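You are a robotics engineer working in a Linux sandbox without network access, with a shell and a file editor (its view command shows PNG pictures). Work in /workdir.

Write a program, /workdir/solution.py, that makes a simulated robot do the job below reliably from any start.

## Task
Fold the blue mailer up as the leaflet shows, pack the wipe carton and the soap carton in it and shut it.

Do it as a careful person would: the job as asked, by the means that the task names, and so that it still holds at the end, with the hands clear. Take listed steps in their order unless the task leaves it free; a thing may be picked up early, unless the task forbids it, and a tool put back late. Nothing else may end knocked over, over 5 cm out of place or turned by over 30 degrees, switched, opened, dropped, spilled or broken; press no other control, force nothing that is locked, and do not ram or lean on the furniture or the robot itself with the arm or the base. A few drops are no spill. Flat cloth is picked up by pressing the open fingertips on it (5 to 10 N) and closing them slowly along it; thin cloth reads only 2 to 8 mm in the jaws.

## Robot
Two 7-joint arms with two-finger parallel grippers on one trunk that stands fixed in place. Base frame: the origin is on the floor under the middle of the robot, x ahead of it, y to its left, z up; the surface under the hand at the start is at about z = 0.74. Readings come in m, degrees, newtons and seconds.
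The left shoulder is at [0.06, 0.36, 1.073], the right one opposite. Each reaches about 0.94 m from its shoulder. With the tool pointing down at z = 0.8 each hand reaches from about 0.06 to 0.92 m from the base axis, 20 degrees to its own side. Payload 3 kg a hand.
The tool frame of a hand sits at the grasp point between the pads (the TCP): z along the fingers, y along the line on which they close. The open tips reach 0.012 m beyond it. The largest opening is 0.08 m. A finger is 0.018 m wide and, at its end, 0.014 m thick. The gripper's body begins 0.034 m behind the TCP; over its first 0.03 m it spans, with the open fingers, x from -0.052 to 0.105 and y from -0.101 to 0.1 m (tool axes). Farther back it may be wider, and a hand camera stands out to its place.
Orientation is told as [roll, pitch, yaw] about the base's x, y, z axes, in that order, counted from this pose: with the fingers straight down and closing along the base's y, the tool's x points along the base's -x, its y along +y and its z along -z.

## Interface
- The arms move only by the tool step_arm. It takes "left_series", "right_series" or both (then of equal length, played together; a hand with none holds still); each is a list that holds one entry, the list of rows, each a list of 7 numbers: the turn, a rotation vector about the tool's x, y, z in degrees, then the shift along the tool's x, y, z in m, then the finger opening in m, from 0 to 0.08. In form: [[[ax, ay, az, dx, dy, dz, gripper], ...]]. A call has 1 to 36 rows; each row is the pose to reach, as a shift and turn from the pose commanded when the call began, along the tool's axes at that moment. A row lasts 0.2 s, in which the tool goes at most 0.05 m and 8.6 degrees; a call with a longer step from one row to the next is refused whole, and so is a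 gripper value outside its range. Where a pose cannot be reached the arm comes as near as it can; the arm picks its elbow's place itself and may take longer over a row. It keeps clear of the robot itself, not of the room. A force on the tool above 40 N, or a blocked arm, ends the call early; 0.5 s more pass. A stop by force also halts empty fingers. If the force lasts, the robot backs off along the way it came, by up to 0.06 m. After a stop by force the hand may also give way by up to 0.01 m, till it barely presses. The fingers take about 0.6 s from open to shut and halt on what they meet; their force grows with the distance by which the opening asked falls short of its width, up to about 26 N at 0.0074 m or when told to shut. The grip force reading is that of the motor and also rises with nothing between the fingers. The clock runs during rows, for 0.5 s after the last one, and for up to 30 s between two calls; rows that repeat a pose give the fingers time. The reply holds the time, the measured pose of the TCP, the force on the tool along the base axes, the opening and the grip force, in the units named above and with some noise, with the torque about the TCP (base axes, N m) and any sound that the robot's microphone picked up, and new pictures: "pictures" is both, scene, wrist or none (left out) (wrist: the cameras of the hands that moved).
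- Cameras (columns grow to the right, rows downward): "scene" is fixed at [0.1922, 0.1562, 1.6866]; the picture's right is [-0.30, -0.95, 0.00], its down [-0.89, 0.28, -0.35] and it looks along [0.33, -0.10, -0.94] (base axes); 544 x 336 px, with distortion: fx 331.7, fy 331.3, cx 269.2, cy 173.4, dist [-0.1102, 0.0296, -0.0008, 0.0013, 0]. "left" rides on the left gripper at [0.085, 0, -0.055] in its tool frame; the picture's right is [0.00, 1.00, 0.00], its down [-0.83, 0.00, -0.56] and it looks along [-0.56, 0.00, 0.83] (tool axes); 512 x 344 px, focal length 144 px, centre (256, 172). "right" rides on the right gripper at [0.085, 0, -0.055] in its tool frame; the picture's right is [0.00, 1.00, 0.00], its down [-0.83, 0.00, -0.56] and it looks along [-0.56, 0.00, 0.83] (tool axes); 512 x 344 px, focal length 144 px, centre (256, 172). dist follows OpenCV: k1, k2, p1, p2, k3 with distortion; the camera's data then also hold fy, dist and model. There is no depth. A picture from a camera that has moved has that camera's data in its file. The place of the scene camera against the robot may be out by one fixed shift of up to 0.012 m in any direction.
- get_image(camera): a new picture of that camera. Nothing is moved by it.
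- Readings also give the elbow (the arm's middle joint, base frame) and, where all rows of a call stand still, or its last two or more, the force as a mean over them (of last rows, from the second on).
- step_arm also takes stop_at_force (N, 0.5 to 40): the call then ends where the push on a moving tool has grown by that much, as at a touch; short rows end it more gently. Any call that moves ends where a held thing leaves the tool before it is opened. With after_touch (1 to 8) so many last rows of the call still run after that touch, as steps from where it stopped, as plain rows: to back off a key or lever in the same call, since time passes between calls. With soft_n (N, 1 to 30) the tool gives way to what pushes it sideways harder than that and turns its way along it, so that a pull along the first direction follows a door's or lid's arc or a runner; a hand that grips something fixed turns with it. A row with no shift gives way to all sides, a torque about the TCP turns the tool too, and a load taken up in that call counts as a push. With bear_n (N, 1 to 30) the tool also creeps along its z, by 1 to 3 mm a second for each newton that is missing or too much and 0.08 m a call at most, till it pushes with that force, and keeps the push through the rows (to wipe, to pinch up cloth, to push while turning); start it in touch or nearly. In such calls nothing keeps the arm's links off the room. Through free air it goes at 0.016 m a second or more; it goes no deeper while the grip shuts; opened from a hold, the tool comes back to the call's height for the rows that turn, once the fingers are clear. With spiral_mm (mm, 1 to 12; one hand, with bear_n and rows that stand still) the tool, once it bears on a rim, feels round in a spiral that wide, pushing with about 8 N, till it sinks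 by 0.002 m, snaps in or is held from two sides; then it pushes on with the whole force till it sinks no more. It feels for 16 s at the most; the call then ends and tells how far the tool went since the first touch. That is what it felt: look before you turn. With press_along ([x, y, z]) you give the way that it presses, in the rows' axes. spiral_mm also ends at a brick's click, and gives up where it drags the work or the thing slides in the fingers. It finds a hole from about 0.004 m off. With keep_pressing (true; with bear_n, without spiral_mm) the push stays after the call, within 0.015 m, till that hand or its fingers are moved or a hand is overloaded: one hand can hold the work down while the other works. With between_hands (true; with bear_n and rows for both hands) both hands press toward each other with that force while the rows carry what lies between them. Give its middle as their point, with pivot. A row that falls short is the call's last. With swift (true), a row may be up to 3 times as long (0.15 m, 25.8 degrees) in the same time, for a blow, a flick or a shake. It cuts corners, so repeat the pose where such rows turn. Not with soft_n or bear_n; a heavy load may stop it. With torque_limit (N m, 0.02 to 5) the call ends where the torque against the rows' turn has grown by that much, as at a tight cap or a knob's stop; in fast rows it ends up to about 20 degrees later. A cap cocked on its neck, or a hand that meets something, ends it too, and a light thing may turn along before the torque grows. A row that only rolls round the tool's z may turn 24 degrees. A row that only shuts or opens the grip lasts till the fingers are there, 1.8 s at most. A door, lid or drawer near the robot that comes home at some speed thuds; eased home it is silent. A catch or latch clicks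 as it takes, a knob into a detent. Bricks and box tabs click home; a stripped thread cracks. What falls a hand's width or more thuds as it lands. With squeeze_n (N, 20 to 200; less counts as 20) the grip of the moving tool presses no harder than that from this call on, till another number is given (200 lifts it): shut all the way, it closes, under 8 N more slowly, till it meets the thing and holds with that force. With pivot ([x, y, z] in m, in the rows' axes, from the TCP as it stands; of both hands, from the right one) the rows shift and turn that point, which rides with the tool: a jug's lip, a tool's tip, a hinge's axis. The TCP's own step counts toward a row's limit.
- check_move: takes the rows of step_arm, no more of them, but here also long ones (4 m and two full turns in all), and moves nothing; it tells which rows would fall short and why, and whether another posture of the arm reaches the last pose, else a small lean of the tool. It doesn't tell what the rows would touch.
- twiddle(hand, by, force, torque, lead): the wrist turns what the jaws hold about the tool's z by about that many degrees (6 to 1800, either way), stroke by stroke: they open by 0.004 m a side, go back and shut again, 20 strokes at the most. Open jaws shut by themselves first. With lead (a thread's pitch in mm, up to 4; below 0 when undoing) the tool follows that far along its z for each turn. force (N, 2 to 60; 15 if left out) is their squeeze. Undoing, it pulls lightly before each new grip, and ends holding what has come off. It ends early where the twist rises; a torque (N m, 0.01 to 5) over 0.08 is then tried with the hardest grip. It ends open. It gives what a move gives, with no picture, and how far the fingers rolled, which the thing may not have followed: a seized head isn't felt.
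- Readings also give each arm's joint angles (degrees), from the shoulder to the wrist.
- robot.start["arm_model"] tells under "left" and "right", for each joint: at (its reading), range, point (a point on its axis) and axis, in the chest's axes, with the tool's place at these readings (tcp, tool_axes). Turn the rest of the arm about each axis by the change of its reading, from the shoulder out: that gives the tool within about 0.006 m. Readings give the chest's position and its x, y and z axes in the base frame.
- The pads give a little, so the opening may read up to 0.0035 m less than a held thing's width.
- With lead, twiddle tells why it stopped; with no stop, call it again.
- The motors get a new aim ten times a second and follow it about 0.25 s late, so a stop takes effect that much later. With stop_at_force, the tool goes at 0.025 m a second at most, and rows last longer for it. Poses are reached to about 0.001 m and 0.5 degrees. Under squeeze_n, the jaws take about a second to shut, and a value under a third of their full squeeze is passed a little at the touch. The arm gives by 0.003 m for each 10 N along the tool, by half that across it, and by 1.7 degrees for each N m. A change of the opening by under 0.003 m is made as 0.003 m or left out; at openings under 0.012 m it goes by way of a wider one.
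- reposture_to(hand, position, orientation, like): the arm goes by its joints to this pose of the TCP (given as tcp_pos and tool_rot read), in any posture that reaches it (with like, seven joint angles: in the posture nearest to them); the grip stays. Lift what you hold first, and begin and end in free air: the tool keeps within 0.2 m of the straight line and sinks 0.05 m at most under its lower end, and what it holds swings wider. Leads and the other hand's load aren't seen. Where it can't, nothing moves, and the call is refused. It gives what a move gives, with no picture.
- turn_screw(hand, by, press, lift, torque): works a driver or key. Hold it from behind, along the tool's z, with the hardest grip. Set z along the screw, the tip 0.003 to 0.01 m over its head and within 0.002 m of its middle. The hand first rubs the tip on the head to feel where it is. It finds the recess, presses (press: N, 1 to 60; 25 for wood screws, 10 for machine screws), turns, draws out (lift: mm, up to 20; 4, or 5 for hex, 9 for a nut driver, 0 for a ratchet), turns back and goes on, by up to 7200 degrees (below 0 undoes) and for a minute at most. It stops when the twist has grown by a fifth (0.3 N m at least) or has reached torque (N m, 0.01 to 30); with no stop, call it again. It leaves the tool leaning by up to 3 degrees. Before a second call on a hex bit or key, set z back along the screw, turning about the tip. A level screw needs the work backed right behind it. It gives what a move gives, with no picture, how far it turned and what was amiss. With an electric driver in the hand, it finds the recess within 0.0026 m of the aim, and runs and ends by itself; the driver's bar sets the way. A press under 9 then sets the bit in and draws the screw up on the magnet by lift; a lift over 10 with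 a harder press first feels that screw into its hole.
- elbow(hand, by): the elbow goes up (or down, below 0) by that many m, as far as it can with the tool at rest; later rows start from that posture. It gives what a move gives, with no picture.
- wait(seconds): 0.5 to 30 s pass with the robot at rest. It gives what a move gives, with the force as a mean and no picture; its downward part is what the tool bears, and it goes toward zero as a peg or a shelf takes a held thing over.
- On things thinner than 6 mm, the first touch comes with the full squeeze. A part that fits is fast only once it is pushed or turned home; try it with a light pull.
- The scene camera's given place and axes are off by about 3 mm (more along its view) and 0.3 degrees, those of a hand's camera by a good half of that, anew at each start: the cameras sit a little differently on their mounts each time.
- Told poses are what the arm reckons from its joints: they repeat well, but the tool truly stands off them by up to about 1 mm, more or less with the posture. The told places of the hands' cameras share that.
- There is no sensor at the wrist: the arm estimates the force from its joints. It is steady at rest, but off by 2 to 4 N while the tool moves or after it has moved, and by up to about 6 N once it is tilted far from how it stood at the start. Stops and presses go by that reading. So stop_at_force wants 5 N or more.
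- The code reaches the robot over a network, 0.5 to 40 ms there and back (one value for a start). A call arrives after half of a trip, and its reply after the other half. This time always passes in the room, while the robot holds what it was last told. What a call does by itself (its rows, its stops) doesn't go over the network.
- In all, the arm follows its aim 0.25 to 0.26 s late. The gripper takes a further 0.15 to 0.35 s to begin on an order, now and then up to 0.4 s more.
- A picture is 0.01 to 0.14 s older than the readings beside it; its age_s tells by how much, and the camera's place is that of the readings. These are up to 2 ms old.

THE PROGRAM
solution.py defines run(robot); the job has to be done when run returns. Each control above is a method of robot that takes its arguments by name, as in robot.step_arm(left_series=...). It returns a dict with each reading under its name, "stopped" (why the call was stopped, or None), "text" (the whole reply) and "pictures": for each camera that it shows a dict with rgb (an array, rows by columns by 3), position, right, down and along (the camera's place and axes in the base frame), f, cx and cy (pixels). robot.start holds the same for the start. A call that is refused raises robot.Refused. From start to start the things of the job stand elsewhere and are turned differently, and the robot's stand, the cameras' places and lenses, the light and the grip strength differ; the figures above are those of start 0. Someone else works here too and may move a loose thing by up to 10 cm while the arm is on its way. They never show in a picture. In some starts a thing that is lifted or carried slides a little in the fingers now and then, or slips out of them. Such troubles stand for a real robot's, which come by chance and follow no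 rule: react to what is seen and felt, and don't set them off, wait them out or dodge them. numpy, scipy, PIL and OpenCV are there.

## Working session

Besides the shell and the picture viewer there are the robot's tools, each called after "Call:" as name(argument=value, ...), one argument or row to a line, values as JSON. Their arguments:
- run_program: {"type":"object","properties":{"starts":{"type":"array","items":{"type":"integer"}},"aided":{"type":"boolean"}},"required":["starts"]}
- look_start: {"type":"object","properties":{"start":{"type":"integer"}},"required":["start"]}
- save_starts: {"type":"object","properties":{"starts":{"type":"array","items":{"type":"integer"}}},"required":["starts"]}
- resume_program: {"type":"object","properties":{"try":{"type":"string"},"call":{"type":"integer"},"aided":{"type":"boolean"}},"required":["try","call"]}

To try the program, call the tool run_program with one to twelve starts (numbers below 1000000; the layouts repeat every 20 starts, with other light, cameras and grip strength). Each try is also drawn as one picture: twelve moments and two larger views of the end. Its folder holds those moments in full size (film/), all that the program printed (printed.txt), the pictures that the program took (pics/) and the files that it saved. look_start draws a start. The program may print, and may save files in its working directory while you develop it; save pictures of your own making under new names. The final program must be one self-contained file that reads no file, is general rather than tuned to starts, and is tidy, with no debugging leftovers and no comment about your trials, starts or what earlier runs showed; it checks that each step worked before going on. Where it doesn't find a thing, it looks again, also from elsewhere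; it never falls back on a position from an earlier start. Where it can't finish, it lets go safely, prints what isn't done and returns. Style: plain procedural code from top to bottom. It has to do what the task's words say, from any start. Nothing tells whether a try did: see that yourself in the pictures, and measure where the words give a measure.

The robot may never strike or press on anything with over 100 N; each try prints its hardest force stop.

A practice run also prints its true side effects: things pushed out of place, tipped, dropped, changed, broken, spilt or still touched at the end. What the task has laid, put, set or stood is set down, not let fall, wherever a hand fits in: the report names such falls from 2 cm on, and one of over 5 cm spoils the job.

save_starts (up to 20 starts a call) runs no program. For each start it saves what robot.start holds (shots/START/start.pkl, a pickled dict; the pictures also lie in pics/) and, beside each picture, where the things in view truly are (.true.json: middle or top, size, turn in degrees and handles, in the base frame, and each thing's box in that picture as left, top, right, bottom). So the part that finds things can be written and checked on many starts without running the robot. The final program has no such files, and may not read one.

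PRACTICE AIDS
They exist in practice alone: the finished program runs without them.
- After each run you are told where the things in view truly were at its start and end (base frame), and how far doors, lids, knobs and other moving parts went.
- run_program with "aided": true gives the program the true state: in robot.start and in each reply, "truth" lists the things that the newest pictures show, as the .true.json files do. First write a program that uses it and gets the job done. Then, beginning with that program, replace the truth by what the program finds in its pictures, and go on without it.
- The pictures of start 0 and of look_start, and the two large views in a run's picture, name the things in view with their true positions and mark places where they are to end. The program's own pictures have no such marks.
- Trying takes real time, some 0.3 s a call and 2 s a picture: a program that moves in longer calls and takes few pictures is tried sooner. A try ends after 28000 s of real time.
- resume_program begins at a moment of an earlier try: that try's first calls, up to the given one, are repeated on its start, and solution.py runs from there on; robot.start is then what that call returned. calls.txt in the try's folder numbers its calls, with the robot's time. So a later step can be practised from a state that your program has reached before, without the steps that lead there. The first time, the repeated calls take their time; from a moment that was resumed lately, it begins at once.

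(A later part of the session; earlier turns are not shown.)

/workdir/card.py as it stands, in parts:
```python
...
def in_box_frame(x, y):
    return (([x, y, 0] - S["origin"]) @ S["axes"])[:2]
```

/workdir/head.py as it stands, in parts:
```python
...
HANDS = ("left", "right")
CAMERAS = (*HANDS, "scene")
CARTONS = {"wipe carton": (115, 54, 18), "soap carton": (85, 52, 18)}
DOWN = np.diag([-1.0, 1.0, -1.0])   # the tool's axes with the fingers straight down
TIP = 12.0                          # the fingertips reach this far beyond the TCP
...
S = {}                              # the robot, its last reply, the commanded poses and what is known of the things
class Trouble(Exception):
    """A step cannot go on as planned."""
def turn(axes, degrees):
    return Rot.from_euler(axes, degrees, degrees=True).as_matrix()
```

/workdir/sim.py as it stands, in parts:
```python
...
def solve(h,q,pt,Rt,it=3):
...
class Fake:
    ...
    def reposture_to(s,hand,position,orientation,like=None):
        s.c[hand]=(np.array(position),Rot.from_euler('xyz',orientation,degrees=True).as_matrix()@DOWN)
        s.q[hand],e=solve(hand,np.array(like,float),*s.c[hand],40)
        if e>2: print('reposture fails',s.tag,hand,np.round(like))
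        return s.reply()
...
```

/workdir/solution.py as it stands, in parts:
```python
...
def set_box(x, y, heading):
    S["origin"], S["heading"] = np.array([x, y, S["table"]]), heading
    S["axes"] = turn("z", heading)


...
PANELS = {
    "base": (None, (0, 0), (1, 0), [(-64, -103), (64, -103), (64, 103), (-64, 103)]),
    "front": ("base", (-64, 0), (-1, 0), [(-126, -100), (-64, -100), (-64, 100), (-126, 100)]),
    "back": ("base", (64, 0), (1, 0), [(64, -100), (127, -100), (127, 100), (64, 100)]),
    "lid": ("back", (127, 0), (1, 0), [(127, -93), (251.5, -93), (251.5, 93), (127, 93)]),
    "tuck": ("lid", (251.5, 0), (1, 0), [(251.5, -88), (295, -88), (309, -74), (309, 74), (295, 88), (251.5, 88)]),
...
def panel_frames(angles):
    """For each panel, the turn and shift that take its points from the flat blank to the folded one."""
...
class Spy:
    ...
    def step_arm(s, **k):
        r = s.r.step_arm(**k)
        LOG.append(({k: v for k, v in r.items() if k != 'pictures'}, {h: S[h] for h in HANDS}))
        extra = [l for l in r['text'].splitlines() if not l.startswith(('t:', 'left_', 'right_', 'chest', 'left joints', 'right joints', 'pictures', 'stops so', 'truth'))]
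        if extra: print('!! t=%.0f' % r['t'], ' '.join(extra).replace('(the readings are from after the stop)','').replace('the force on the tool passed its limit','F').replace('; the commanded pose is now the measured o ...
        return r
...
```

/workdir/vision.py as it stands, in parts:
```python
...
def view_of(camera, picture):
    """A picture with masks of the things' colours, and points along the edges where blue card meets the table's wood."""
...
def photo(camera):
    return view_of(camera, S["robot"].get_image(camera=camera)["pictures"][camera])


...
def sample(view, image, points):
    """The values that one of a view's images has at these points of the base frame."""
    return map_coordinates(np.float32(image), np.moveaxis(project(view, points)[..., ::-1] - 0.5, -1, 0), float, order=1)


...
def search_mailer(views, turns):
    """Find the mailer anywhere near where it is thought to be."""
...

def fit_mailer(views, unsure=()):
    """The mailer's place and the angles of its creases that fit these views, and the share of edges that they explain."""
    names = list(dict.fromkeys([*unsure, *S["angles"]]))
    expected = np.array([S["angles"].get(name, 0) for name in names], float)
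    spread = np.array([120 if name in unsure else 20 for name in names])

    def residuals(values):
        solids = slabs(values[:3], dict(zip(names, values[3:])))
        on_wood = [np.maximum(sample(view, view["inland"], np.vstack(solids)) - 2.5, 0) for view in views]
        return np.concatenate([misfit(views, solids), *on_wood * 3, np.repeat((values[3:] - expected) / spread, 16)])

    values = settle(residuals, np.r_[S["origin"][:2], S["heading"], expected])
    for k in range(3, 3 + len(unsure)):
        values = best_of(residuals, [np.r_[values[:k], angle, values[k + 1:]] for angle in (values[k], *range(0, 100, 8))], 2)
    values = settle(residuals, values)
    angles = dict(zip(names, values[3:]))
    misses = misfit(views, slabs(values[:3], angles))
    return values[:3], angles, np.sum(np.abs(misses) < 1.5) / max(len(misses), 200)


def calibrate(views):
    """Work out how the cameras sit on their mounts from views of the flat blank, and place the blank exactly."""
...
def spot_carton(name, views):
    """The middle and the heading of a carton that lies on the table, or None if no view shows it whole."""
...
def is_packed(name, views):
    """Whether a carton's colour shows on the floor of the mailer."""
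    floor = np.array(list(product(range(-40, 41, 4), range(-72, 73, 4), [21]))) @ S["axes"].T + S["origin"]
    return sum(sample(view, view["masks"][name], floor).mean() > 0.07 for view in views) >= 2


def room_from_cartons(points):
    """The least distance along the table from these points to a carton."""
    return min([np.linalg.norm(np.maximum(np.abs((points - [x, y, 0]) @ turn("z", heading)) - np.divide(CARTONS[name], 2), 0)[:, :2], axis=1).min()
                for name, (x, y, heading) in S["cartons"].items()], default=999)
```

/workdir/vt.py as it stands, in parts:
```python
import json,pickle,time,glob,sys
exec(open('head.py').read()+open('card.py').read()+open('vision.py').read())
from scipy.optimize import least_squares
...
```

```bash
cd /workdir && cat >> head.py <<'E'


def expect(condition, complaint):
    if not condition:
        raise Trouble(complaint)
E
cat > core.py <<'E'


# ---------------------------------------------------------------- moving

def hands_of(side):
    """The hand that works on this side of the mailer, and the one that holds the mailer meanwhile."""
    return HANDS if side > 0 else HANDS[::-1]


def measured(hand):
    """The TCP and the tool's axes as last read."""
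    return 1000 * np.array(S["last"][hand + "_tcp_pos"]), turn("xyz", S["last"][hand + "_tool_rot"]) @ DOWN


def opening(hand):
    return 1000 * S["last"][hand + "_width"]


def pose(point, heading=0, lean=0, roll=0, gap=0, at=(0, 0, 0), side=1, step=40):
    """TCP, tool axes, opening and way per row that put the point `at` of the fingertips on `point` of the mailer's frame.

    At heading 0 the hand's camera is on the robot's side; lean tilts the hand toward its camera."""
    axes = S["axes"] @ turn("ZYX", [side * heading, -lean, side * roll]) @ DOWN
    place = S["origin"] + S["axes"] @ (np.array(point, float) * [1, side, 1])
    return place - axes @ [at[0], side * at[1], TIP - at[2]], axes, gap, step


def route(points, side, gap=0, step=8):
    """Poses from rows of u, v, z, heading, lean and roll."""
    return [pose(p[:3], *p[3:], gap=gap, side=side, step=step) for p in points]


def dwell(poses, seconds):
    return poses + poses[-1:] * int(5 * seconds)


def above(where, way=80):
    return where[0] + [0, 0, way], where[1], where[2], 40


def back_off(hand, way=80):
    """The pose reached by drawing the hand straight back from where it is."""
    place, axes, gap = S[hand]
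    return place - way * axes[:, 2], axes, gap, 25


def pushing(hand, where, force):
    """The pose `where`, aimed so far beyond a touch that the arm's give makes this force (in the mailer's axes)."""
    outward = (where[0] - [60, 360 if hand == "left" else -360, 0]) * [1, 1, 0]
    outward /= np.linalg.norm(outward)
    force = S["axes"] @ force
    give = force * [0.43, 0.43, 0.38] + 0.13 * (outward * force[2] + np.array([0, 0, outward @ force]))
    return (where[0] + give, *where[1:])


def attitude(hand, axes):
    """Heading, pitch and roll of a tool, with the heading inside the range of that hand's wrist."""
    angles = Rot.from_matrix(axes @ DOWN).as_euler("ZYX", degrees=True)
    middle = -85 if hand == "left" else 90
    angles[0] = (angles[0] - middle + 180) % 360 + middle - 180
    return angles


def rows_through(hand, poses, start, most=8.3):
    place, angles = start[0], attitude(hand, start[1])
    rows = []
    for goal, axes, gap, step in poses:
        change = attitude(hand, axes) - angles
        samples = Rot.from_euler("ZYX", angles + np.linspace(0, 1, 21)[:, None] * change, degrees=True)
        swing = 20 * np.degrees((samples[:-1].inv() * samples[1:]).magnitude().max())
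        count = int(np.ceil(max(1, np.linalg.norm(goal - place) / step - 1e-6, swing / most)))
        for part in np.arange(1, count + 1) / count:
            rows.append((place + (goal - place) * part, turn("ZYX", angles + change * part) @ DOWN, gap))
        place, angles = goal, angles + change
    return rows


def series(hand, rows):
    place, axes = S[hand][:2]
    return [[np.r_[Rot.from_matrix(axes.T @ a).as_rotvec(degrees=True), axes.T @ (p - place) / 1000, gap / 1000].tolist()
             for p, a, gap in rows]]


def move(paths, jolts=3):
    """Take each hand through its poses. After a jolt go on gently; a lasting stop is trouble."""
    rows = {hand: rows_through(hand, paths.get(hand, []), S[hand]) or [S[hand]] for hand in HANDS}
    count = max(map(len, rows.values()))
    rows = {hand: r + r[-1:] * (count - len(r)) for hand, r in rows.items()}
    for first in range(0, count, 36):
        reply = S["last"] = S["robot"].step_arm(**{hand + "_series": series(hand, rows[hand][first:first + 36]) for hand in paths})
        S["clicks"] += (reply.get("heard") or "").count("click")
        stop = re.search(r"row (\d+)", reply["stopped"] or "")
        reached = min(first + (int(stop[1]) if stop else 36), count) - 1
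        for hand in HANDS:
            S[hand] = rows[hand][reached]
            if reply["stopped"] or hand + " hand out of reach" in reply["text"]:
                S[hand] = (*measured(hand), S[hand][2])
        if reply["stopped"]:
            expect(jolts and not re.search("blocked|other arm", reply["stopped"]), reply["stopped"])
            move({hand: [(*rows[hand][reached], 2)] + [(*row, 15) for row in rows[hand][reached:]] for hand in HANDS}, jolts - 1)
            return


def parked(hand):
    """The pose beside the mailer from which a hand's camera sees it, kept clear of the shoulder."""
    place, *rest = pose((-20, 250, 160), -90, gap=80, side=1 if hand == "left" else -1, step=45)
    place[0] = max(place[0], 400)
    return place, *rest


def park(height=0):
    move({hand: [above(parked(hand), height)] for hand in HANDS})


def get_clear():
    """Let go of whatever the hands hold and take them up and away from the mailer."""
    move({hand: [(*measured(hand), min(opening(hand) + 20, 80), 2)] for hand in HANDS})
    for hand in HANDS:
        back = back_off(hand, 50)
        move({hand: [back, above(back, max(S["table"] + 290 - back[0][2], 0)), above(parked(hand), 120)]})


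# ---------------------------------------------------------------- postures of the arms

def arm(hand, joints):
    """For these joint angles: the TCP, the tool's axes, the Jacobian, and points in elbow, forearm and wrist."""
    model = S["robot"].start["arm_model"][hand]
    axes, shift = np.array(S["last"]["chest axes"]).T, np.array(S["last"]["chest position"])
    points, ways = [], []
    for point, way, change in zip(np.array(model["point"]), np.array(model["axis"]), np.radians(joints - model["at"])):
        points.append(axes @ point + shift)
        ways.append(axes @ way)
        spin = cv2.Rodrigues(way * change)[0]
        axes, shift = axes @ spin, shift + axes @ (point - spin @ point)
    tcp = axes @ model["tcp"] + shift
    jacobian = np.hstack([np.cross(ways, tcp - points), ways]).T
    bulk = [points[3], (points[3] + points[5]) / 2, points[5], points[5] + ways[5] * (-0.08 if hand == "left" else 0.08), points[6]]
    return 1000 * tcp, axes @ np.array(model["tool_axes"]).T, jacobian, 1000 * np.array(bulk)


def follow(hand, joints, place, axes, rounds=2):
    """The joint angles that the arm takes on as its tool goes to a pose nearby."""
    for _ in range(rounds):
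        tcp, tool, jacobian, _ = arm(hand, joints)
        error = np.r_[(place - tcp) / 1000, cv2.Rodrigues(axes @ tool.T)[0].ravel()]
        change = np.degrees(jacobian.T @ np.linalg.solve(jacobian @ jacobian.T + 1e-5 * np.eye(6), error))
        joints = joints + change / max(1, np.abs(change).max() / 30)
    return joints


def rehearse(hand, joints, poses, others):
    """How much room an arm keeps, on its way through these poses, from its limits, the lid and the other arm."""
    low, high = np.array(S["robot"].start["arm_model"][hand]["range"]).T
    rooms, trail = [], []
    lid_axes, lid_shift = panel_frames(S["angles"])["lid"]
    for place, axes, _ in rows_through(hand, [(*p[:3], 90) for p in poses], arm(hand, joints)[:2], 16):
        joints = follow(hand, joints, place, axes)
        bulk = arm(hand, joints)[3]
        lid = np.abs(((bulk[:4] - S["origin"]) @ S["axes"] - lid_shift) @ lid_axes - [200, 0, 10]) - [105, 125, 20]
        rooms.append(min(2 * np.min([joints - low, high - joints]), joints[3] - 30, joints[5] + 13,
                         (bulk[0, 1] if hand == "left" else -bulk[0, 1]) / 6, (bulk[0, 2] - 1050) / 3,
                         np.hypot(bulk[2:4, 0] - 60, np.abs(bulk[2:4, 1]) - 360).min() / 2 - 80,
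                         np.linalg.norm(np.maximum(lid, 0), axis=1).min() - 55,
                         np.linalg.norm(bulk[:4, None] - others, axis=2).min(initial=999) / 2 - 60))
        trail.append(bulk)
    return min(rooms) + 0.1 * np.mean(rooms), np.vstack(trail)


def choose_postures(paths):
    """The room that the parked arms can keep on these paths, and the joint angles that each has to take on first."""
    others, rooms, postures = np.zeros((0, 3)), [], {}
    for hand, poses in paths.items():
        rest = parked(hand)
        high = above(rest, 150)
        room, trail = rehearse(hand, np.array(S["last"][hand + "_joint angles"]), poses + [rest], others)
        for swing in range(-45, 76, 15) if room < 22 else ():
            guess = np.array([-70 * np.sign(swing), abs(swing), 90 * np.sign(swing), 140, -swing, 50, swing - 75.0])
            joints = follow(hand, guess, *high[:2], 8)
            result = rehearse(hand, joints, [high, rest] + poses + [rest], others)
            if result[0] > room + 2:
                postures[hand], (room, trail) = joints, result
        rooms.append(room)
        others = trail
    return min(rooms), postures


def get_ready(paths):
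    """Where the way through these poses needs it, swing an arm's elbow round, high above the table."""
    for hand, joints in choose_postures(paths)[1].items():
        high = above(parked(hand), 150)
        move({hand: [high]})
        S["last"] = S["robot"].reposture_to(hand=hand, position=(high[0] / 1000).tolist(), like=joints.tolist(),
                                            orientation=Rot.from_matrix(high[1] @ DOWN).as_euler("xyz", degrees=True).tolist())
        move({hand: [parked(hand)]})
E
cat >> vision.py <<'E'


def look(hoped=None):
    """Find the mailer and the cartons, from higher up if need be. `hoped` holds angles that a step was to leave."""
    hoped, before = hoped or {}, S["angles"]
    for height in (0, 100, 180):
        park(height)
        S["views"] = views = [photo(camera) for camera in CAMERAS]
        if height:
            search_mailer(views, range(-180, 180, 30) if not before else (-25, 0, 25))
            park()
        fits = [fit_mailer(views, angles, hoped) for angles in [before | hoped, before][:1 + bool(hoped)]]
        place, S["seen"], share = fits[0] if fits[0][2] > fits[-1][2] - 0.03 else fits[-1]
        if share > 0.6:
            set_box(*place)
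            S["cartons"] = {name: spot for name in CARTONS if (spot := spot_carton(name, views)) is not None}
            return
    raise Trouble("the mailer cannot be made out in the pictures")
E
python3 - <<'E'
s=open('vision.py').read()
s=s.replace("def fit_mailer(views, unsure=()):","def fit_mailer(views, likely, unsure=()):").replace('''dict.fromkeys([*unsure, *S["angles"]])''','dict.fromkeys([*unsure, *likely])').replace('''[S["angles"].get(name, 0) for name in names]''','[likely.get(name, 0) for name in names]')
open('vision.py','w').write(s)
E
cat > steps.py <<'E'


# ---------------------------------------------------------------- handling card

def corner(across, along, height, gap):
    """A point on one of the four outer edges of the pair of fingers, `height` back from their tips."""
    return across * (8.8 + 0.05 * height), along * (gap / 2 + 14 + 0.34 * height), height


def sweep(plan, first, last, side=1, step=6):
    """Poses that keep a finger against the outside of a panel, from one stage of a plan to another.

    A row of the plan's keys holds the stage, the creases' angles, the touched point of the blank, its height on the
    finger, and the hand's heading, lean and roll. If the plan names no corner of the fingers, the nearest one touches."""
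    keys = np.array(plan["keys"], float)
    poses = []
    for stage in np.linspace(first, last, int(abs(last - first) / 4) + 2):
        *angles, u, v, height, heading, lean, roll = [np.interp(stage, keys[:, 0], k) for k in keys.T[1:]]
        axes, shift = panel_frames(dict(zip(plan["creases"], angles)))[plan["creases"][-1]]
        if "corner" in plan:
            at, off = corner(*plan["corner"], height, plan["gap"]), 0
        else:
            at, off = (0, 0, 0), np.abs(axes[:, 2] @ turn("ZYX", [heading, -lean, roll])) @ corner(1, 1, 0, plan["gap"])
        poses.append(pose(axes @ [u, v, -1.5 - off] + shift, heading, lean, roll, plan["gap"], at, side, step))
    return poses


def gripping(angles, point, way, gap, side, back=0, camera=-90):
    """The pose with this point of the tuck flap between the fingers, which point `way` on the flat blank."""
    axes, shift = panel_frames(angles)["tuck"]
    tool = axes @ turn("ZYZ", [way, 90, camera])
    heading, pitch, roll = Rot.from_matrix(tool @ DOWN).as_euler("ZYX", degrees=True)
    return pose(axes @ [*point, 0] + shift - back * tool[:, 2], heading, -pitch, roll, gap, side=side, step=22)


def feel_height(hand, touching):
    """Go on a little past a pose that should just touch, and correct the height of the mailer's frame by what is felt."""
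    move({hand: [touching, (touching[0] - [0, 0, 2.2], *touching[1:3], 0.55)]})
    error = measured(hand)[0][2] - touching[0][2]
    expect(-1.8 < error < 2.6, "the surface is not where it was seen")
    S["origin"] = S["origin"] + [0, 0, error]


def pressing(side, spot, height=3.0, step=0.7):
    """The holding hand's pose with its fingertips on a spot (u, v, heading, lean, gap) of flat card."""
    u, v, heading, lean, gap = spot
    return pose((u, v, height), heading, lean, 0, gap, (8.8, 0, 0), -side, step)


def press_down(side, spot, force):
    holder = hands_of(side)[1]
    move({holder: [pressing(side, spot, 100, 40), pressing(side, spot, 16, 30), pressing(side, spot, 5, 3)]})
    feel_height(holder, pressing(side, spot))
    move({holder: [pushing(holder, pressing(side, spot), f) for f in ((0, 0, 0.6 * force[2]), force)]})


def let_go(side, spot):
    worker, holder = hands_of(side)
    move({worker: [back_off(worker)], holder: [pressing(side, spot, step=2), pressing(side, spot, 110, 30)]})


def edge_push(plan, side):
    """The heading of a hand that stands square to a plan's edge, and the force with which it pushes on that edge."""
    face = plan["corner"][0]
    heading = plan["keys"][0][-3] + face * np.degrees(2.6 / (plan["gap"] + 28))
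    return heading, -face * plan["push"] * turn("z", side * heading)[:, 0]


def raise_flap(plan, side, stage):
    """Get a finger behind the edge of a flap that lies on the table, and raise the flap to a stage of its plan.

    One corner of the fingertips lifts the edge by friction while the other stays down; then that one takes over."""
    hand = hands_of(side)[0]
    first, *_, u, v, _, start, _, roll = plan["keys"][0]
    face, gap, span = plan["corner"][0], plan["gap"], plan["gap"] + 28
    square, force = edge_push(plan, side)
    across, along = turn("z", square).T[:2]

    def at(out, z, tilt=-1.0, step=1.0):
        point = np.array([u, v, z]) + span * along + face * out * across
        return pose(point, 2 * square - start, 2 * face, tilt, gap, corner(face, 1, 0, gap), side, step)

    move({hand: [at(8, 90, step=40), at(8, 14, step=30), at(8, 2.5, step=4)]})
    feel_height(hand, at(8, 0, step=0.6))
    move({hand: [at(8, 1), at(6, 0.4), at(2, 0.4)]})
    inward = S["axes"] @ force / plan["push"]
    for out in np.arange(0.5, -9, -1.5):
        move({hand: [at(out, 0.4, step=0.75)]})
        lag = (S[hand][0] - measured(hand)[0]) @ inward
        if lag > 1.7:
            break
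    expect(lag > 1.7, "the flap's edge is not where it was seen")
    S["origin"] = S["origin"] - (out + lag) * inward

    move({hand: [pushing(hand, at(0, 0.4, step=0.6), force)]})
    move({hand: [pushing(hand, at(0, 0.8 + span * np.sin(np.radians(roll)), roll, 0.8), force + [0, 0, 1.5])]})
    move({hand: [pushing(hand, sweep(plan, first, first, side, 0.5)[0], force)]})
    poses = sweep(plan, first, 40, side)
    fading = np.interp(np.linspace(0, 1, len(poses)), [0.4, 1], [1, 0.3])
    move({hand: [pushing(hand, p, force * f) for p, f in zip(poses, fading)] + sweep(plan, 40, stage, side)})


def slide_mailer(x, y, heading):
    """Take the mailer by its front wall and slide it to this place on the table."""
    side = 1 if S["heading"] + S["origin"][1] / 5 > 0 else -1
    hand, slant = hands_of(side)[0], np.clip(90 - S["seen"]["front"], 0, 15)

    def at(z, gap, step):
        return pose((-64 - z * np.radians(slant), 35, z), -90, 0, -slant, gap, side=side, step=step)

    way_in = [at(110, 50, 40), at(35, 50, 20)]
    set_box(x, y, heading)
    get_ready({hand: way_in + [at(35, 0, 40)]})
    move({hand: way_in})
    move({hand: [(*S[hand][:2], 0, 20)]})
    expect(1 < opening(hand) < 6, "the front wall is not between the fingers")
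    move({hand: [at(35, 0, 10)]})
    move({hand: [at(35, 50, 20)]})
    move({hand: [at(110, 50, 30)]})


def centre_mailer():
    """Slide the mailer to where both arms reach it well, as far as the table and the cartons leave room."""
    here = np.r_[S["origin"][:2], S["heading"]]
    reach = 110 if "outer+" in S["angles"] else 240
    card = np.array(list(product((-66, 0, 66), np.linspace(-reach, reach, 17), [0])))
    fingers = np.array([*product((-40, 0, 40), (-reach - 18, reach + 18), [0]), (-90, -100, 0), (-90, 100, 0)])

    def placed(points, place):
        return points @ turn("z", place[2]).T + [*place[:2], S["table"]]

    def cost(place):
        on_table = np.max([sample(view, view["masks"]["table"], placed(fingers, place)) for view in S["table views"]], axis=0)
        on_way = np.vstack([placed(card, p) for p in np.linspace(here, place, 6)[1:]])
        return (np.sum(((place - [445, 0, 0]) / [25, 35, 5]) ** 2) + 6 * np.sum(on_table < 0.5)
                + max(15 - room_from_cartons(np.vstack([on_way, placed(fingers, place)])), 0))

    goal = min(np.array(list(product(range(395, 520, 10), range(-60, 91, 15), range(-12, 13, 4))), float), key=cost)
    if cost(here) > cost(goal) + 0.7:
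        slide_mailer(*goal)


# ---------------------------------------------------------------- front and back wall

BACK_WALL = dict(creases=["back", "lid", "wing+"], corner=(1, -1), gap=0, push=6, keys=[
    (2, 1.8, 0, 0, 241.2, 107, 4.5, 15, 0, 11),
    (10, 7, 4, 0, 241.2, 107, 4.5, 10, -5, 5),
    (25, 20, 9, 0, 241.2, 107, 5, -15, 0, -8),
    (45, 40, 10, 3, 237, 119, 10, -60, 22, -10),
    (65, 60, 10, 4, 234, 127, 18, -80, 35, -5),
    (105, 100, 10, 4, 234, 127, 18, -80, 35, 0)])
FRONT_CREASE = dict(creases=["front"], corner=(1, -1), gap=30, keys=[
    (12, 12, -126.8, 29, 9, -180, 0, 0),
    (90, 90, -126.8, 29, 13, -180, 0, 0),
    (90.1, 90.1, -114, 29, 0, -180, 0, 0),
    (160, 160, -114, 29, 0, -180, 0, 0)])
BACK_CREASE = dict(creases=["back", "lid", "tuck"], corner=(1, -1), gap=30, keys=[
    (20, 20, 0, 0, 315, -29, 22, 0, 0, 0),
    (45, 45, 0, 0, 309, -29, 22, 0, 0, 0),
    (82, 82, 9, 2, 309, -29, 22, 0, 0, 0),
    (82.1, 82.1, 9, 2, 287, -29, 0, 0, 0, 0),
    (150, 150, 11, 2, 287, -29, 0, 0, 5, 0)])


def raise_front_wall():
    """Lift the front wall off the table, at the end that lies farther from the table's edge."""
    def plan_and_spot(side):
        v = 50 * side * (1 if S["heading"] < 0 else -1)
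        keys = [(angle, angle, -126.8, v + 29, 5.5, *hand) for angle, *hand in (
            (6, -182.6, 0, 6.4), (14, -182.6, -12, 3), (30, -181, -18, 0), (62, -180, -15, 0))]
        return dict(creases=["front"], corner=(1, -1), gap=30, push=8.5, keys=keys), (45, -v, -180, 15, 60)

    def paths(side):
        plan, spot = plan_and_spot(side)
        return dict(zip(hands_of(side), (sweep(plan, 6, 58, side)[::3], [pressing(side, spot)])))

    side = max((1, -1), key=lambda side: choose_postures(paths(side))[0])
    plan, spot = plan_and_spot(side)
    get_ready(paths(side))
    press_down(side, spot, -0.5 * edge_push(plan, side)[1] - [0, 0, 23])
    raise_flap(plan, side, 58)
    move({hands_of(side)[0]: dwell(sweep(plan, 58, 58, side), 2.5) + sweep(plan, 58, 24, side)})
    let_go(side, spot)


def crease(plan, name, side, most, way_in):
    """Fold a raised wall far over, so that it stays standing."""
    worker, holder = hands_of(side)
    spot, first = (0, 205, -90, 8, 75), max(S["seen"][name] - 9, plan["keys"][0][0])
    place, *rest = sweep(plan, first, first, side, 25)[0]
    start = (place + S["axes"][:, 0] * 6 * PANELS[name][2][0], *rest)
    way_in = way_in + [above(start, 70), start]
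    get_ready({worker: way_in + sweep(plan, first, most, side)[::3], holder: [pressing(side, spot)]})
    press_down(side, spot, (0, 0, -21))
    move({worker: way_in + dwell(sweep(plan, first, most, side, 18), 5) + sweep(plan, most, 64, side, 18)})
    let_go(side, spot)


def crease_front_wall():
    crease(FRONT_CREASE, "front", 1 if S["heading"] > 0 else -1, 149, [])


def raise_back_wall():
    """Lift the back wall with the lid, by the edge of a wing that no carton lies against."""
    spot = (-35, 0, 0, 3, 75)

    def paths(side):
        return dict(zip(hands_of(side), (sweep(BACK_WALL, 2, 96, side)[::3], [pressing(side, spot)])))

    def room(side):
        return min(choose_postures(paths(side))[0], 3 * (room_from_cartons(np.array([sweep(BACK_WALL, 2, 2, side)[0][0]])) - 36))

    side = max((-1, 1), key=room)
    get_ready(paths(side))
    press_down(side, spot, -0.5 * edge_push(BACK_WALL, side)[1] - [0, 0, 23])
    raise_flap(BACK_WALL, side, 96)
    move({hands_of(side)[0]: dwell(sweep(BACK_WALL, 96, 96, side), 3.5) + sweep(BACK_WALL, 96, 45, side, 14)})
    let_go(side, spot)


def crease_back_wall():
    side = 1 if S["origin"][1] + 4 * S["heading"] > 20 else -1
    crease(BACK_CREASE, "back", side, 138, route([(120, 200, 230, -30)], side, 30, 40))


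# ---------------------------------------------------------------- ears and side walls

BACK_EAR = [(52, 215, 50, -88, 15, 0), (49, 141, 22, -83, 24, -4), (13, 142, 26, -75, 21, -6), (-2, 113, 29, -49, 12, -2),
            (-4, 76, 32, -24, 2, -2), (7, 46, 30, -8, 2, -2), (18, 19, 29, -11, 4, -5)]
FRONT_EAR = [(-95, 145, 80, -25, 5, 0), (-95, 141, 18, -25, 13, 0), (-64, 149, 18, -25, 16, -3), (-43, 146, 21, -25, 12, -10),
             (-20, 126, 27, -25, 5, -11), (-12, 103, 26, -22, 0, -6), (-24, 72, 22, -12, -9, -4)]
SIDE_WALL = dict(creases=["outer+", "top+", "inner+"], corner=(-1, -1), gap=0, push=6, keys=[
    (3, 3, 0.3, 0.3, -14, 235, 4.5, -84.7, 0, 11),
    (12, 9, 3, 3, -14, 235, 4.5, -84.7, 12, 4),
    (25, 19, 6, 6, -14, 235, 5, -90, 18, 0),
    (45, 39, 6, 6, -14, 235, 8, -90, 15, 0),
    (60, 54, 6, 6, -14, 235, 18, -90, 10, 0)])


def fold_ears(side):
    """Fold the back ear and then the front ear of one side in."""
    worker, holder = hands_of(side)
    spot = (0, 185 if side > 0 else 170, -90, 14, 75)
    back, front = route(BACK_EAR, side, 80), route(FRONT_EAR, side)
    get_ready({worker: back + front, holder: [pressing(side, spot)]})
    press_down(side, spot, (0, 0, -16))
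    move({worker: route(BACK_EAR[:1], side, 80, 35) + dwell(back[1:], 4.5)})
    move({worker: route(BACK_EAR[5:3:-1] + [(-8, 90, 34, -20, 3, -2)], side, 80, 12) + route([(-20, 100, 90, -10, 3, -2)], side, 80, 25)
          + route(FRONT_EAR[:2], side, 0, 20)})
    move({worker: dwell(front[2:], 4.5) + route(FRONT_EAR[5:3:-1] + [(-20, 150, 30, 0, 0, -10)], side, step=12)})
    let_go(side, spot)


def roll_side_wall(side):
    """Raise a side flap, roll its inner wall down over the ears and press its tabs into their slots.

    The other hand holds the front wall, and then, while no side wall does so yet, it keeps the back wall upright."""
    worker, holder = hands_of(side)
    first = not {"outer+", "outer-"} & set(S["angles"])
    slant = S["seen"]["back"] + 0.7 * S["seen"]["lid"]

    def on_front(z=40, gap=0, step=20):
        return pose((-64, 58, z), -90, 18, 0, gap, side=-side, step=step)

    def on_tuck(wall, gap, back=0, bend=0):
        return gripping(dict(back=wall, lid=bend, tuck=bend), (280, 60), 215, gap, -side, back)

    over = route([(0, 150, 103, -45, 3), (-4, 112, 106, 0, 2), (-6, 92, 103, 0, 2)], side) + route([(-6, 95, 96, 0, 2)], side, 25)
    down = route([(-6, 88, 80, 0, 2), (-6, 85, 70, 0, 2), (-6, 85, 26, 0, 2)], side, 44, 3.4)
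    get_ready({worker: sweep(SIDE_WALL, 3, 60, side)[::3] + over + down, holder: [on_front()]})
    move({holder: [on_front(100, 60, 40), on_front(40, 60)]})
    move({holder: [on_front()]})
    expect(1 < opening(holder) < 6, "the front wall is not between the fingers")
    move({holder: [pushing(holder, on_front(step=1), -0.5 * edge_push(SIDE_WALL, side)[1] - [0, 0, 10])]})
    raise_flap(SIDE_WALL, side, 60)
    move({worker: dwell(over, 2), holder: [on_front(step=1)]})
    if first:
        for poses in ([on_front(40, 60)], [on_front(100, 60), on_tuck(slant, 80, 70)], [on_tuck(slant, 80)], [on_tuck(slant, 0)]):
            move({holder: poses})
        move({holder: [on_tuck(90, 0, 0, 3)]})
    move({worker: down})
    if not first:
        move({holder: [on_front(40, 50)]})
    S["clicks"] = 0
    lock_side_wall(side)
    if first:
        move({holder: [on_tuck(90, 60, 0, 2)]})
    move({holder: [back_off(holder)]})


def lock_side_wall(side):
    """Close the fingers on the doubled wall and press it down with the palm."""
    hand = hands_of(side)[0]

    def astride(z, gap, step=3):
        return route([(-6, min(99.6, 106.5 - gap / 2), z, 0, 2)], side, gap, step)

    move({hand: dwell([p for gap in (36, 29, 25, 21, 17, 13, 9) for p in dwell(astride(26, gap), 0.4)], 1)})
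    for gap in (9, 24):
        move({hand: astride(26, gap)})
        move({hand: dwell(astride(12.5, gap, 1), 1.5)})
        move({hand: astride(26, gap)})
    move({hand: astride(110, 24, 25)})


# ---------------------------------------------------------------- packing

def find_carton(name):
    """Where a carton lies. If the last look missed it, look from higher up and from above each side of the table."""
    for side, place in product((1, -1), ((-20, 250, 290), (120, 300, 290), (-20, 380, 290))):
        if name not in S["cartons"]:
            hand = hands_of(side)[0]
            move({hand: [above(parked(hand), 130), pose(place, -45, gap=80, side=side)]})
            spot = spot_carton(name, [photo(hand), photo("scene")])
            move({hand: [above(parked(hand), 130), parked(hand)]})
            if spot is not None:
                S["cartons"][name] = spot
    expect(name in S["cartons"], f"the {name} cannot be found")
    return S["cartons"][name]


def over_carton(spot, side):
    """The u, v and heading, mirrored for that side, of a hand that takes a carton across its width."""
    u, v = in_box_frame(*spot[:2])
    return u, side * v, (side * (spot[2] - S["heading"]) + 150) % 180 - 150


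def room_wanted(u, v, heading):
    """How far the mailer has to go aside for a hand to come down here."""
    hand = np.array([(0, y) for y in range(-90, 91, 30)] + [(-90, 0), (-45, 0), (35, 0)]) @ turn("z", heading)[:2, :2].T + [u, v]
    card = np.array([(64, y) for y in range(0, 151, 15)] + [(x, 105) for x in range(-66, 67, 22)])
    return next(way for way in range(0, 999, 10) if np.linalg.norm(hand[:, None] + [0, way] - card, axis=2).min() > 42)


def pack(name, slot):
    """Lay a carton lengthwise in the mailer, `slot` to the left of its middle and against the back wall."""
    spot = find_carton(name)
    side = 1 if in_box_frame(*spot[:2])[1] > 0 else -1
    hand = hands_of(side)[0]
    length, width, _ = CARTONS[name]
    way = room_wanted(*over_carton(spot, side))
    if way:
        slide_mailer(*(S["origin"] - side * (way + 15) * S["axes"][:, 1])[:2], S["heading"])
        look()

    def at(z, gap, step):
        u, v, heading = over_carton(spot, side)
        return pose((u, v, z), heading, gap=gap, side=side, step=step)

    def round_lid(z, gap, step):
        u, v, heading = over_carton(spot, side)
        return pose((u, max(v, 275), z), heading, gap=gap, side=side, step=step)

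    def in_slot(u, z, gap, step):
        return pose((u, side * slot, z), 0, 3, gap=gap, side=side, step=step)

    gate = pose((-28, 275, 90), 0, 3, side=side, step=25)
    get_ready({hand: [round_lid(130, 80, 40), at(6, 80, 20), gate, in_slot(0, 23, 0, 6)]})
    move({hand: [round_lid(130, 80, 40)]})
    for height in (110, 60):
        move({hand: [at(height, 80, 30)]})
        spot = spot_carton(name, [photo(hand)])
        expect(spot is not None and not room_wanted(*over_carton(spot, side)), f"the {name} is no longer where it was")
    move({hand: [at(45, 80, 20), at(6, 80, 10)]}, jolts=0)
    move({hand: [at(6, 0, 20)]})
    for poses in ([at(40, 0, 15)], [round_lid(45, 0, 25), gate], [in_slot(-18, 90, 0, 25)]):
        move({hand: poses}, jolts=0)
        expect(abs(opening(hand) - width) < 6, f"the {name} is not in the hand")
    u = min(61 - length / 2, 6)
    move({hand: [in_slot(u - 6, 82, 0, 6), in_slot(u + 4, 82, 0, 3), in_slot(u, 82, 0, 3)]}, jolts=0)
    photo(hand)  # DEV
    move({hand: [in_slot(u, 23, 0, 6)]}, jolts=0)
    move({hand: [in_slot(u, 23, width + 9, 6)]})
    move({hand: [in_slot(-5, 100, width + 9, 25), pose((-25, 120, 140), 0, 3, gap=width + 9, side=side, step=25)]})


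# ---------------------------------------------------------------- the lid

TUCK = dict(creases=["back", "tuck"], gap=0, keys=[
    (20, 89, 20, 300, 64, 0, -5, -10, -60),
    (60, 89, 60, 296, 64, 0, 5, -15, -60),
    (100, 89, 100, 300, 64, 0, 20, -15, -62),
    (135, 89, 135, 293, 68, 0, 29, -17, -66),
    (165, 89, 165, 294, 70, 0, 35, -17, -70)])
WING = dict(creases=["back", "wing+"], gap=0, keys=[
    (-25, 89, -25, 178, 130, 0, -112, 72, 0),
    (30, 89, 30, 178, 133, 0, -100, 72, 0),
    (80, 89, 80, 178, 130, 0, -90, 74, 0),
    (100, 89, 100, 178, 148, 0, -90, 76, 0),
    (160, 89, 160, 178, 138, 0, -95, 80, 0)])
# Rows of the lid's angle, the hand's roll and its opening.
LID = [(0, 0, 80), (15, 12, 80), (30, 20, 80), (54, 10, 80), (54, 10, 47), (68, 24, 47), (68, 24, 75), (78, 10, 75), (89, 0, 75)]


def bearing(side, v, z=63.8, step=1):
    """The holding hand's pose with its open fingertips on top of the front wall."""
    return pose((-65, v, z), 0, 15, 0, 80, side=-side, step=step)


def bear_on_front(side, v):
    holder = hands_of(side)[1]
    move({holder: route([(-90, 200, 130, -60, 5)], -side, 80, 40) + [bearing(side, v, 110, 40), bearing(side, v, 68, 15)]})
    move({holder: [pushing(holder, bearing(side, v), (0, 0, -19))]})
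    expect(measured(holder)[0][2] - S[holder][0][2] > 3, "the front wall is not under the fingers")


def leave_front(side, v):
    move({hands_of(side)[1]: [bearing(side, v, step=2), bearing(side, v, 110, 20)] + route([(-90, 200, 130, -60, 5)], -side, 80, 40)})


def bend_tuck():
    """Turn the tuck flap forward between the fingers, then push it on down."""
    def at(angle, gap, back=0):
        return gripping(dict(back=89, tuck=angle), (290, 64), 245, gap, 1, back, 90)

    way_in = route([(-60, 240, 240, -20, 0, -20), (20, 200, 290, 20, -35, -50)], 1, 60, 40)
    get_ready({"left": way_in + [at(0, 60, 60), at(0, 0), at(45, 0), at(85, 0)] + sweep(TUCK, 20, 157)[::3], "right": [bearing(1, 35)]})
    move({"left": way_in + [at(0, 60, 60)]})
    bear_on_front(1, 35)
    if S["seen"]["tuck"] < 30:
        move({"left": [at(0, 60)]})
        move({"left": [at(0, 0)]})
        move({"left": dwell([at(angle, 0) for angle in range(5, 90, 5)], 1)})
        move({"left": [at(75, 40)]})
        move({"left": [at(60, 40, 55)]})
    move({"left": [above(at(45, 0, 55), 30)] + sweep(TUCK, 20, 24, 1, 25)})
    move({"left": dwell(sweep(TUCK, 24, 157), 5) + sweep(TUCK, 157, 70, 1, 12)})
    move({"left": [back_off("left", 110), way_in[0]]})
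    leave_front(1, 35)


def bend_wing(side):
    worker, holder = hands_of(side)
    way_in = route([(40, 240, 150, -100, 45), (110, 185, 125, -112, 72)], side, 0, 35)
    get_ready({worker: way_in + sweep(WING, -25, 157, side)[::3], holder: [bearing(side, 20)]})
    move({worker: way_in})
    bear_on_front(side, 20)
    move({worker: dwell(sweep(WING, -25, 157, side, 12), 5) + sweep(WING, 157, 100, side, 12)})
    move({worker: [back_off(worker, 110)]})
    leave_front(side, 20)


def shut_lid():
    """With the fingers astride the lid's end, bring it down, squeeze the tuck flap in past the front wall and press it home."""
    def at(angle, roll, gap, step=8):
        axes, shift = panel_frames(dict(back=90.5, lid=angle))["lid"]
        return pose(axes @ [205, 10, -1.5] + shift, -90, 0, roll, gap, (0, gap / 2, 0), 1, step)

    first = np.clip(S["seen"]["lid"], 0, 54) if S["seen"]["lid"] > 15 else 0
    keys = [(first, np.interp(first, *np.transpose(LID[:4])[:2]), 80)] + [key for key in LID if key[0] >= first]
    place, *rest = at(*keys[0], 15)
    astride = (place + S["axes"] @ [7, 0, 9], *rest)
    way_in = route([(10, 150, 230, -90)], 1, 80, 40) + [above(astride, 78), astride]
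    get_ready({"left": way_in + [at(*key) for key in keys]})
    move({"left": way_in + [at(*keys[0], 2)]})
    for start, end in zip(keys, keys[1:]):
        move({"left": [at(*key) for key in np.linspace(start, end, int(np.abs(np.subtract(start, end)).max() / 4) + 2)[1:]]})
    move({"left": dwell([at(94, 0, 75, 1)], 4) + [above(at(89, 0, 75), 100)]})
E
cat > main.py <<'E'


# ---------------------------------------------------------------- the job

def find_mailer():
    """Find the flat blank, and let it show how the cameras sit."""
    early = [view_of(camera, picture) for camera, picture in S["robot"].start["pictures"].items()]
    set_box(450, 50, 0)
    search_mailer(early, range(-180, 180, 30))
    if fit_mailer(early, {})[2] < 0.4:
        set_box(450, 50, 0)
    first = S["origin"]
    look()
    S["table views"] = S["views"] + early
    calibrate(S["table views"] if np.linalg.norm(S["origin"] - first) < 8 else S["views"])


def both(angles, mark):
    return {name + mark: angle for name, angle in angles.items()}


EARS = {"front ear": 85, "back ear": 85}
WALL = {"outer": 90, "top": 90, "inner": 90}
# What to do, how, the angles that it leaves, and the least angles by which it counts as done.
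STEPS = [
    ("raise the front wall", raise_front_wall, (), {"front": 32}, {"front": 14}),
    ("crease the front wall", crease_front_wall, (), {"front": 84, "front ear+": 0, "front ear-": 0}, {"front": 72}),
    ("raise the back wall", raise_back_wall, (), {"back": 45, "lid": 0, "tuck": 0}, {"back": 25}),
    ("centre the mailer", centre_mailer, (), {}, {}),
    ("crease the back wall", crease_back_wall, (), {"back": 75}, {"back": 66}),
    ("fold the left ears", fold_ears, (1,), both(EARS, "+"), {"front ear+": 45, "back ear+": 45}),
    ("fold the right ears", fold_ears, (-1,), both(EARS, "-"), {"front ear-": 45, "back ear-": 45}),
    ("roll the left wall", roll_side_wall, (1,), both(WALL, "+") | {"front": 90, "back": 89}, {"outer+": 78, "inner+": 45}),
    ("roll the right wall", roll_side_wall, (-1,), both(WALL, "-"), {"outer-": 78, "inner-": 45}),
    ("pack the wipe carton", pack, ("wipe carton", 34), {}, {}),
    ("pack the soap carton", pack, ("soap carton", -34), {}, {}),
    ("centre the packed mailer", centre_mailer, (), {}, {}),
    ("bend the tuck flap", bend_tuck, (), {"tuck": 91}, {"tuck": 60}),
    ("bend the left wing", bend_wing, (1,), {"wing+": 90}, {"wing+": 60}),
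    ("bend the right wing", bend_wing, (-1,), {"wing-": 90}, {"wing-": 60}),
    ("shut the lid", shut_lid, (), {"lid": 90}, {"lid": 84}),
]


def carry_out(what, step, arguments, angles, least):
    """Do a step and look whether it worked; try again if it did not."""
    for _ in range(4):
        went_well = True
        try:
            step(*arguments)
        except (Trouble, S["robot"].Refused) as trouble:
            print(f"Trying to {what}: {trouble}")
            went_well = False
            get_clear()
        look(angles)
        if step is pack:
            went_well = is_packed(arguments[0], S["views"])
        elif least:
            went_well = all(S["seen"][name] >= angle for name, angle in least.items())
        if went_well:
            S["angles"] = S["angles"] | angles
            return
    raise Trouble("it did not work in four tries")


def run(robot):
    S.update(robot=robot, last=robot.start, table=740.0, angles={}, clicks=0, errors=dict.fromkeys(CAMERAS, np.zeros(6)))
    for hand in HANDS:
        S[hand] = (*measured(hand), 80)
    left = list(STEPS)
    try:
        find_mailer()
        while left:
            carry_out(*left[0])
            left.pop(0)
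        print("The mailer is folded, packed and shut.")
    except (Trouble, robot.Refused) as trouble:
        print(f"Stopped: {trouble}. Not done: {', '.join(step[0] for step in left)}.")
E
grep -n "roll_side_wall(\|fold_ears(" runs/0{32,40,41,42,43,44}_start2/solution.py | grep -v def
```

```text
runs/032_start2/solution.py:464:    fold_ears(1,(0,185,-90,14,75))
runs/032_start2/solution.py:466:    fold_ears(-1,(0,170,-90,14,75))
runs/042_start2/solution.py:553:    roll_side_wall(-1)
runs/042_start2/solution.py:555:    roll_side_wall(1,False)
```

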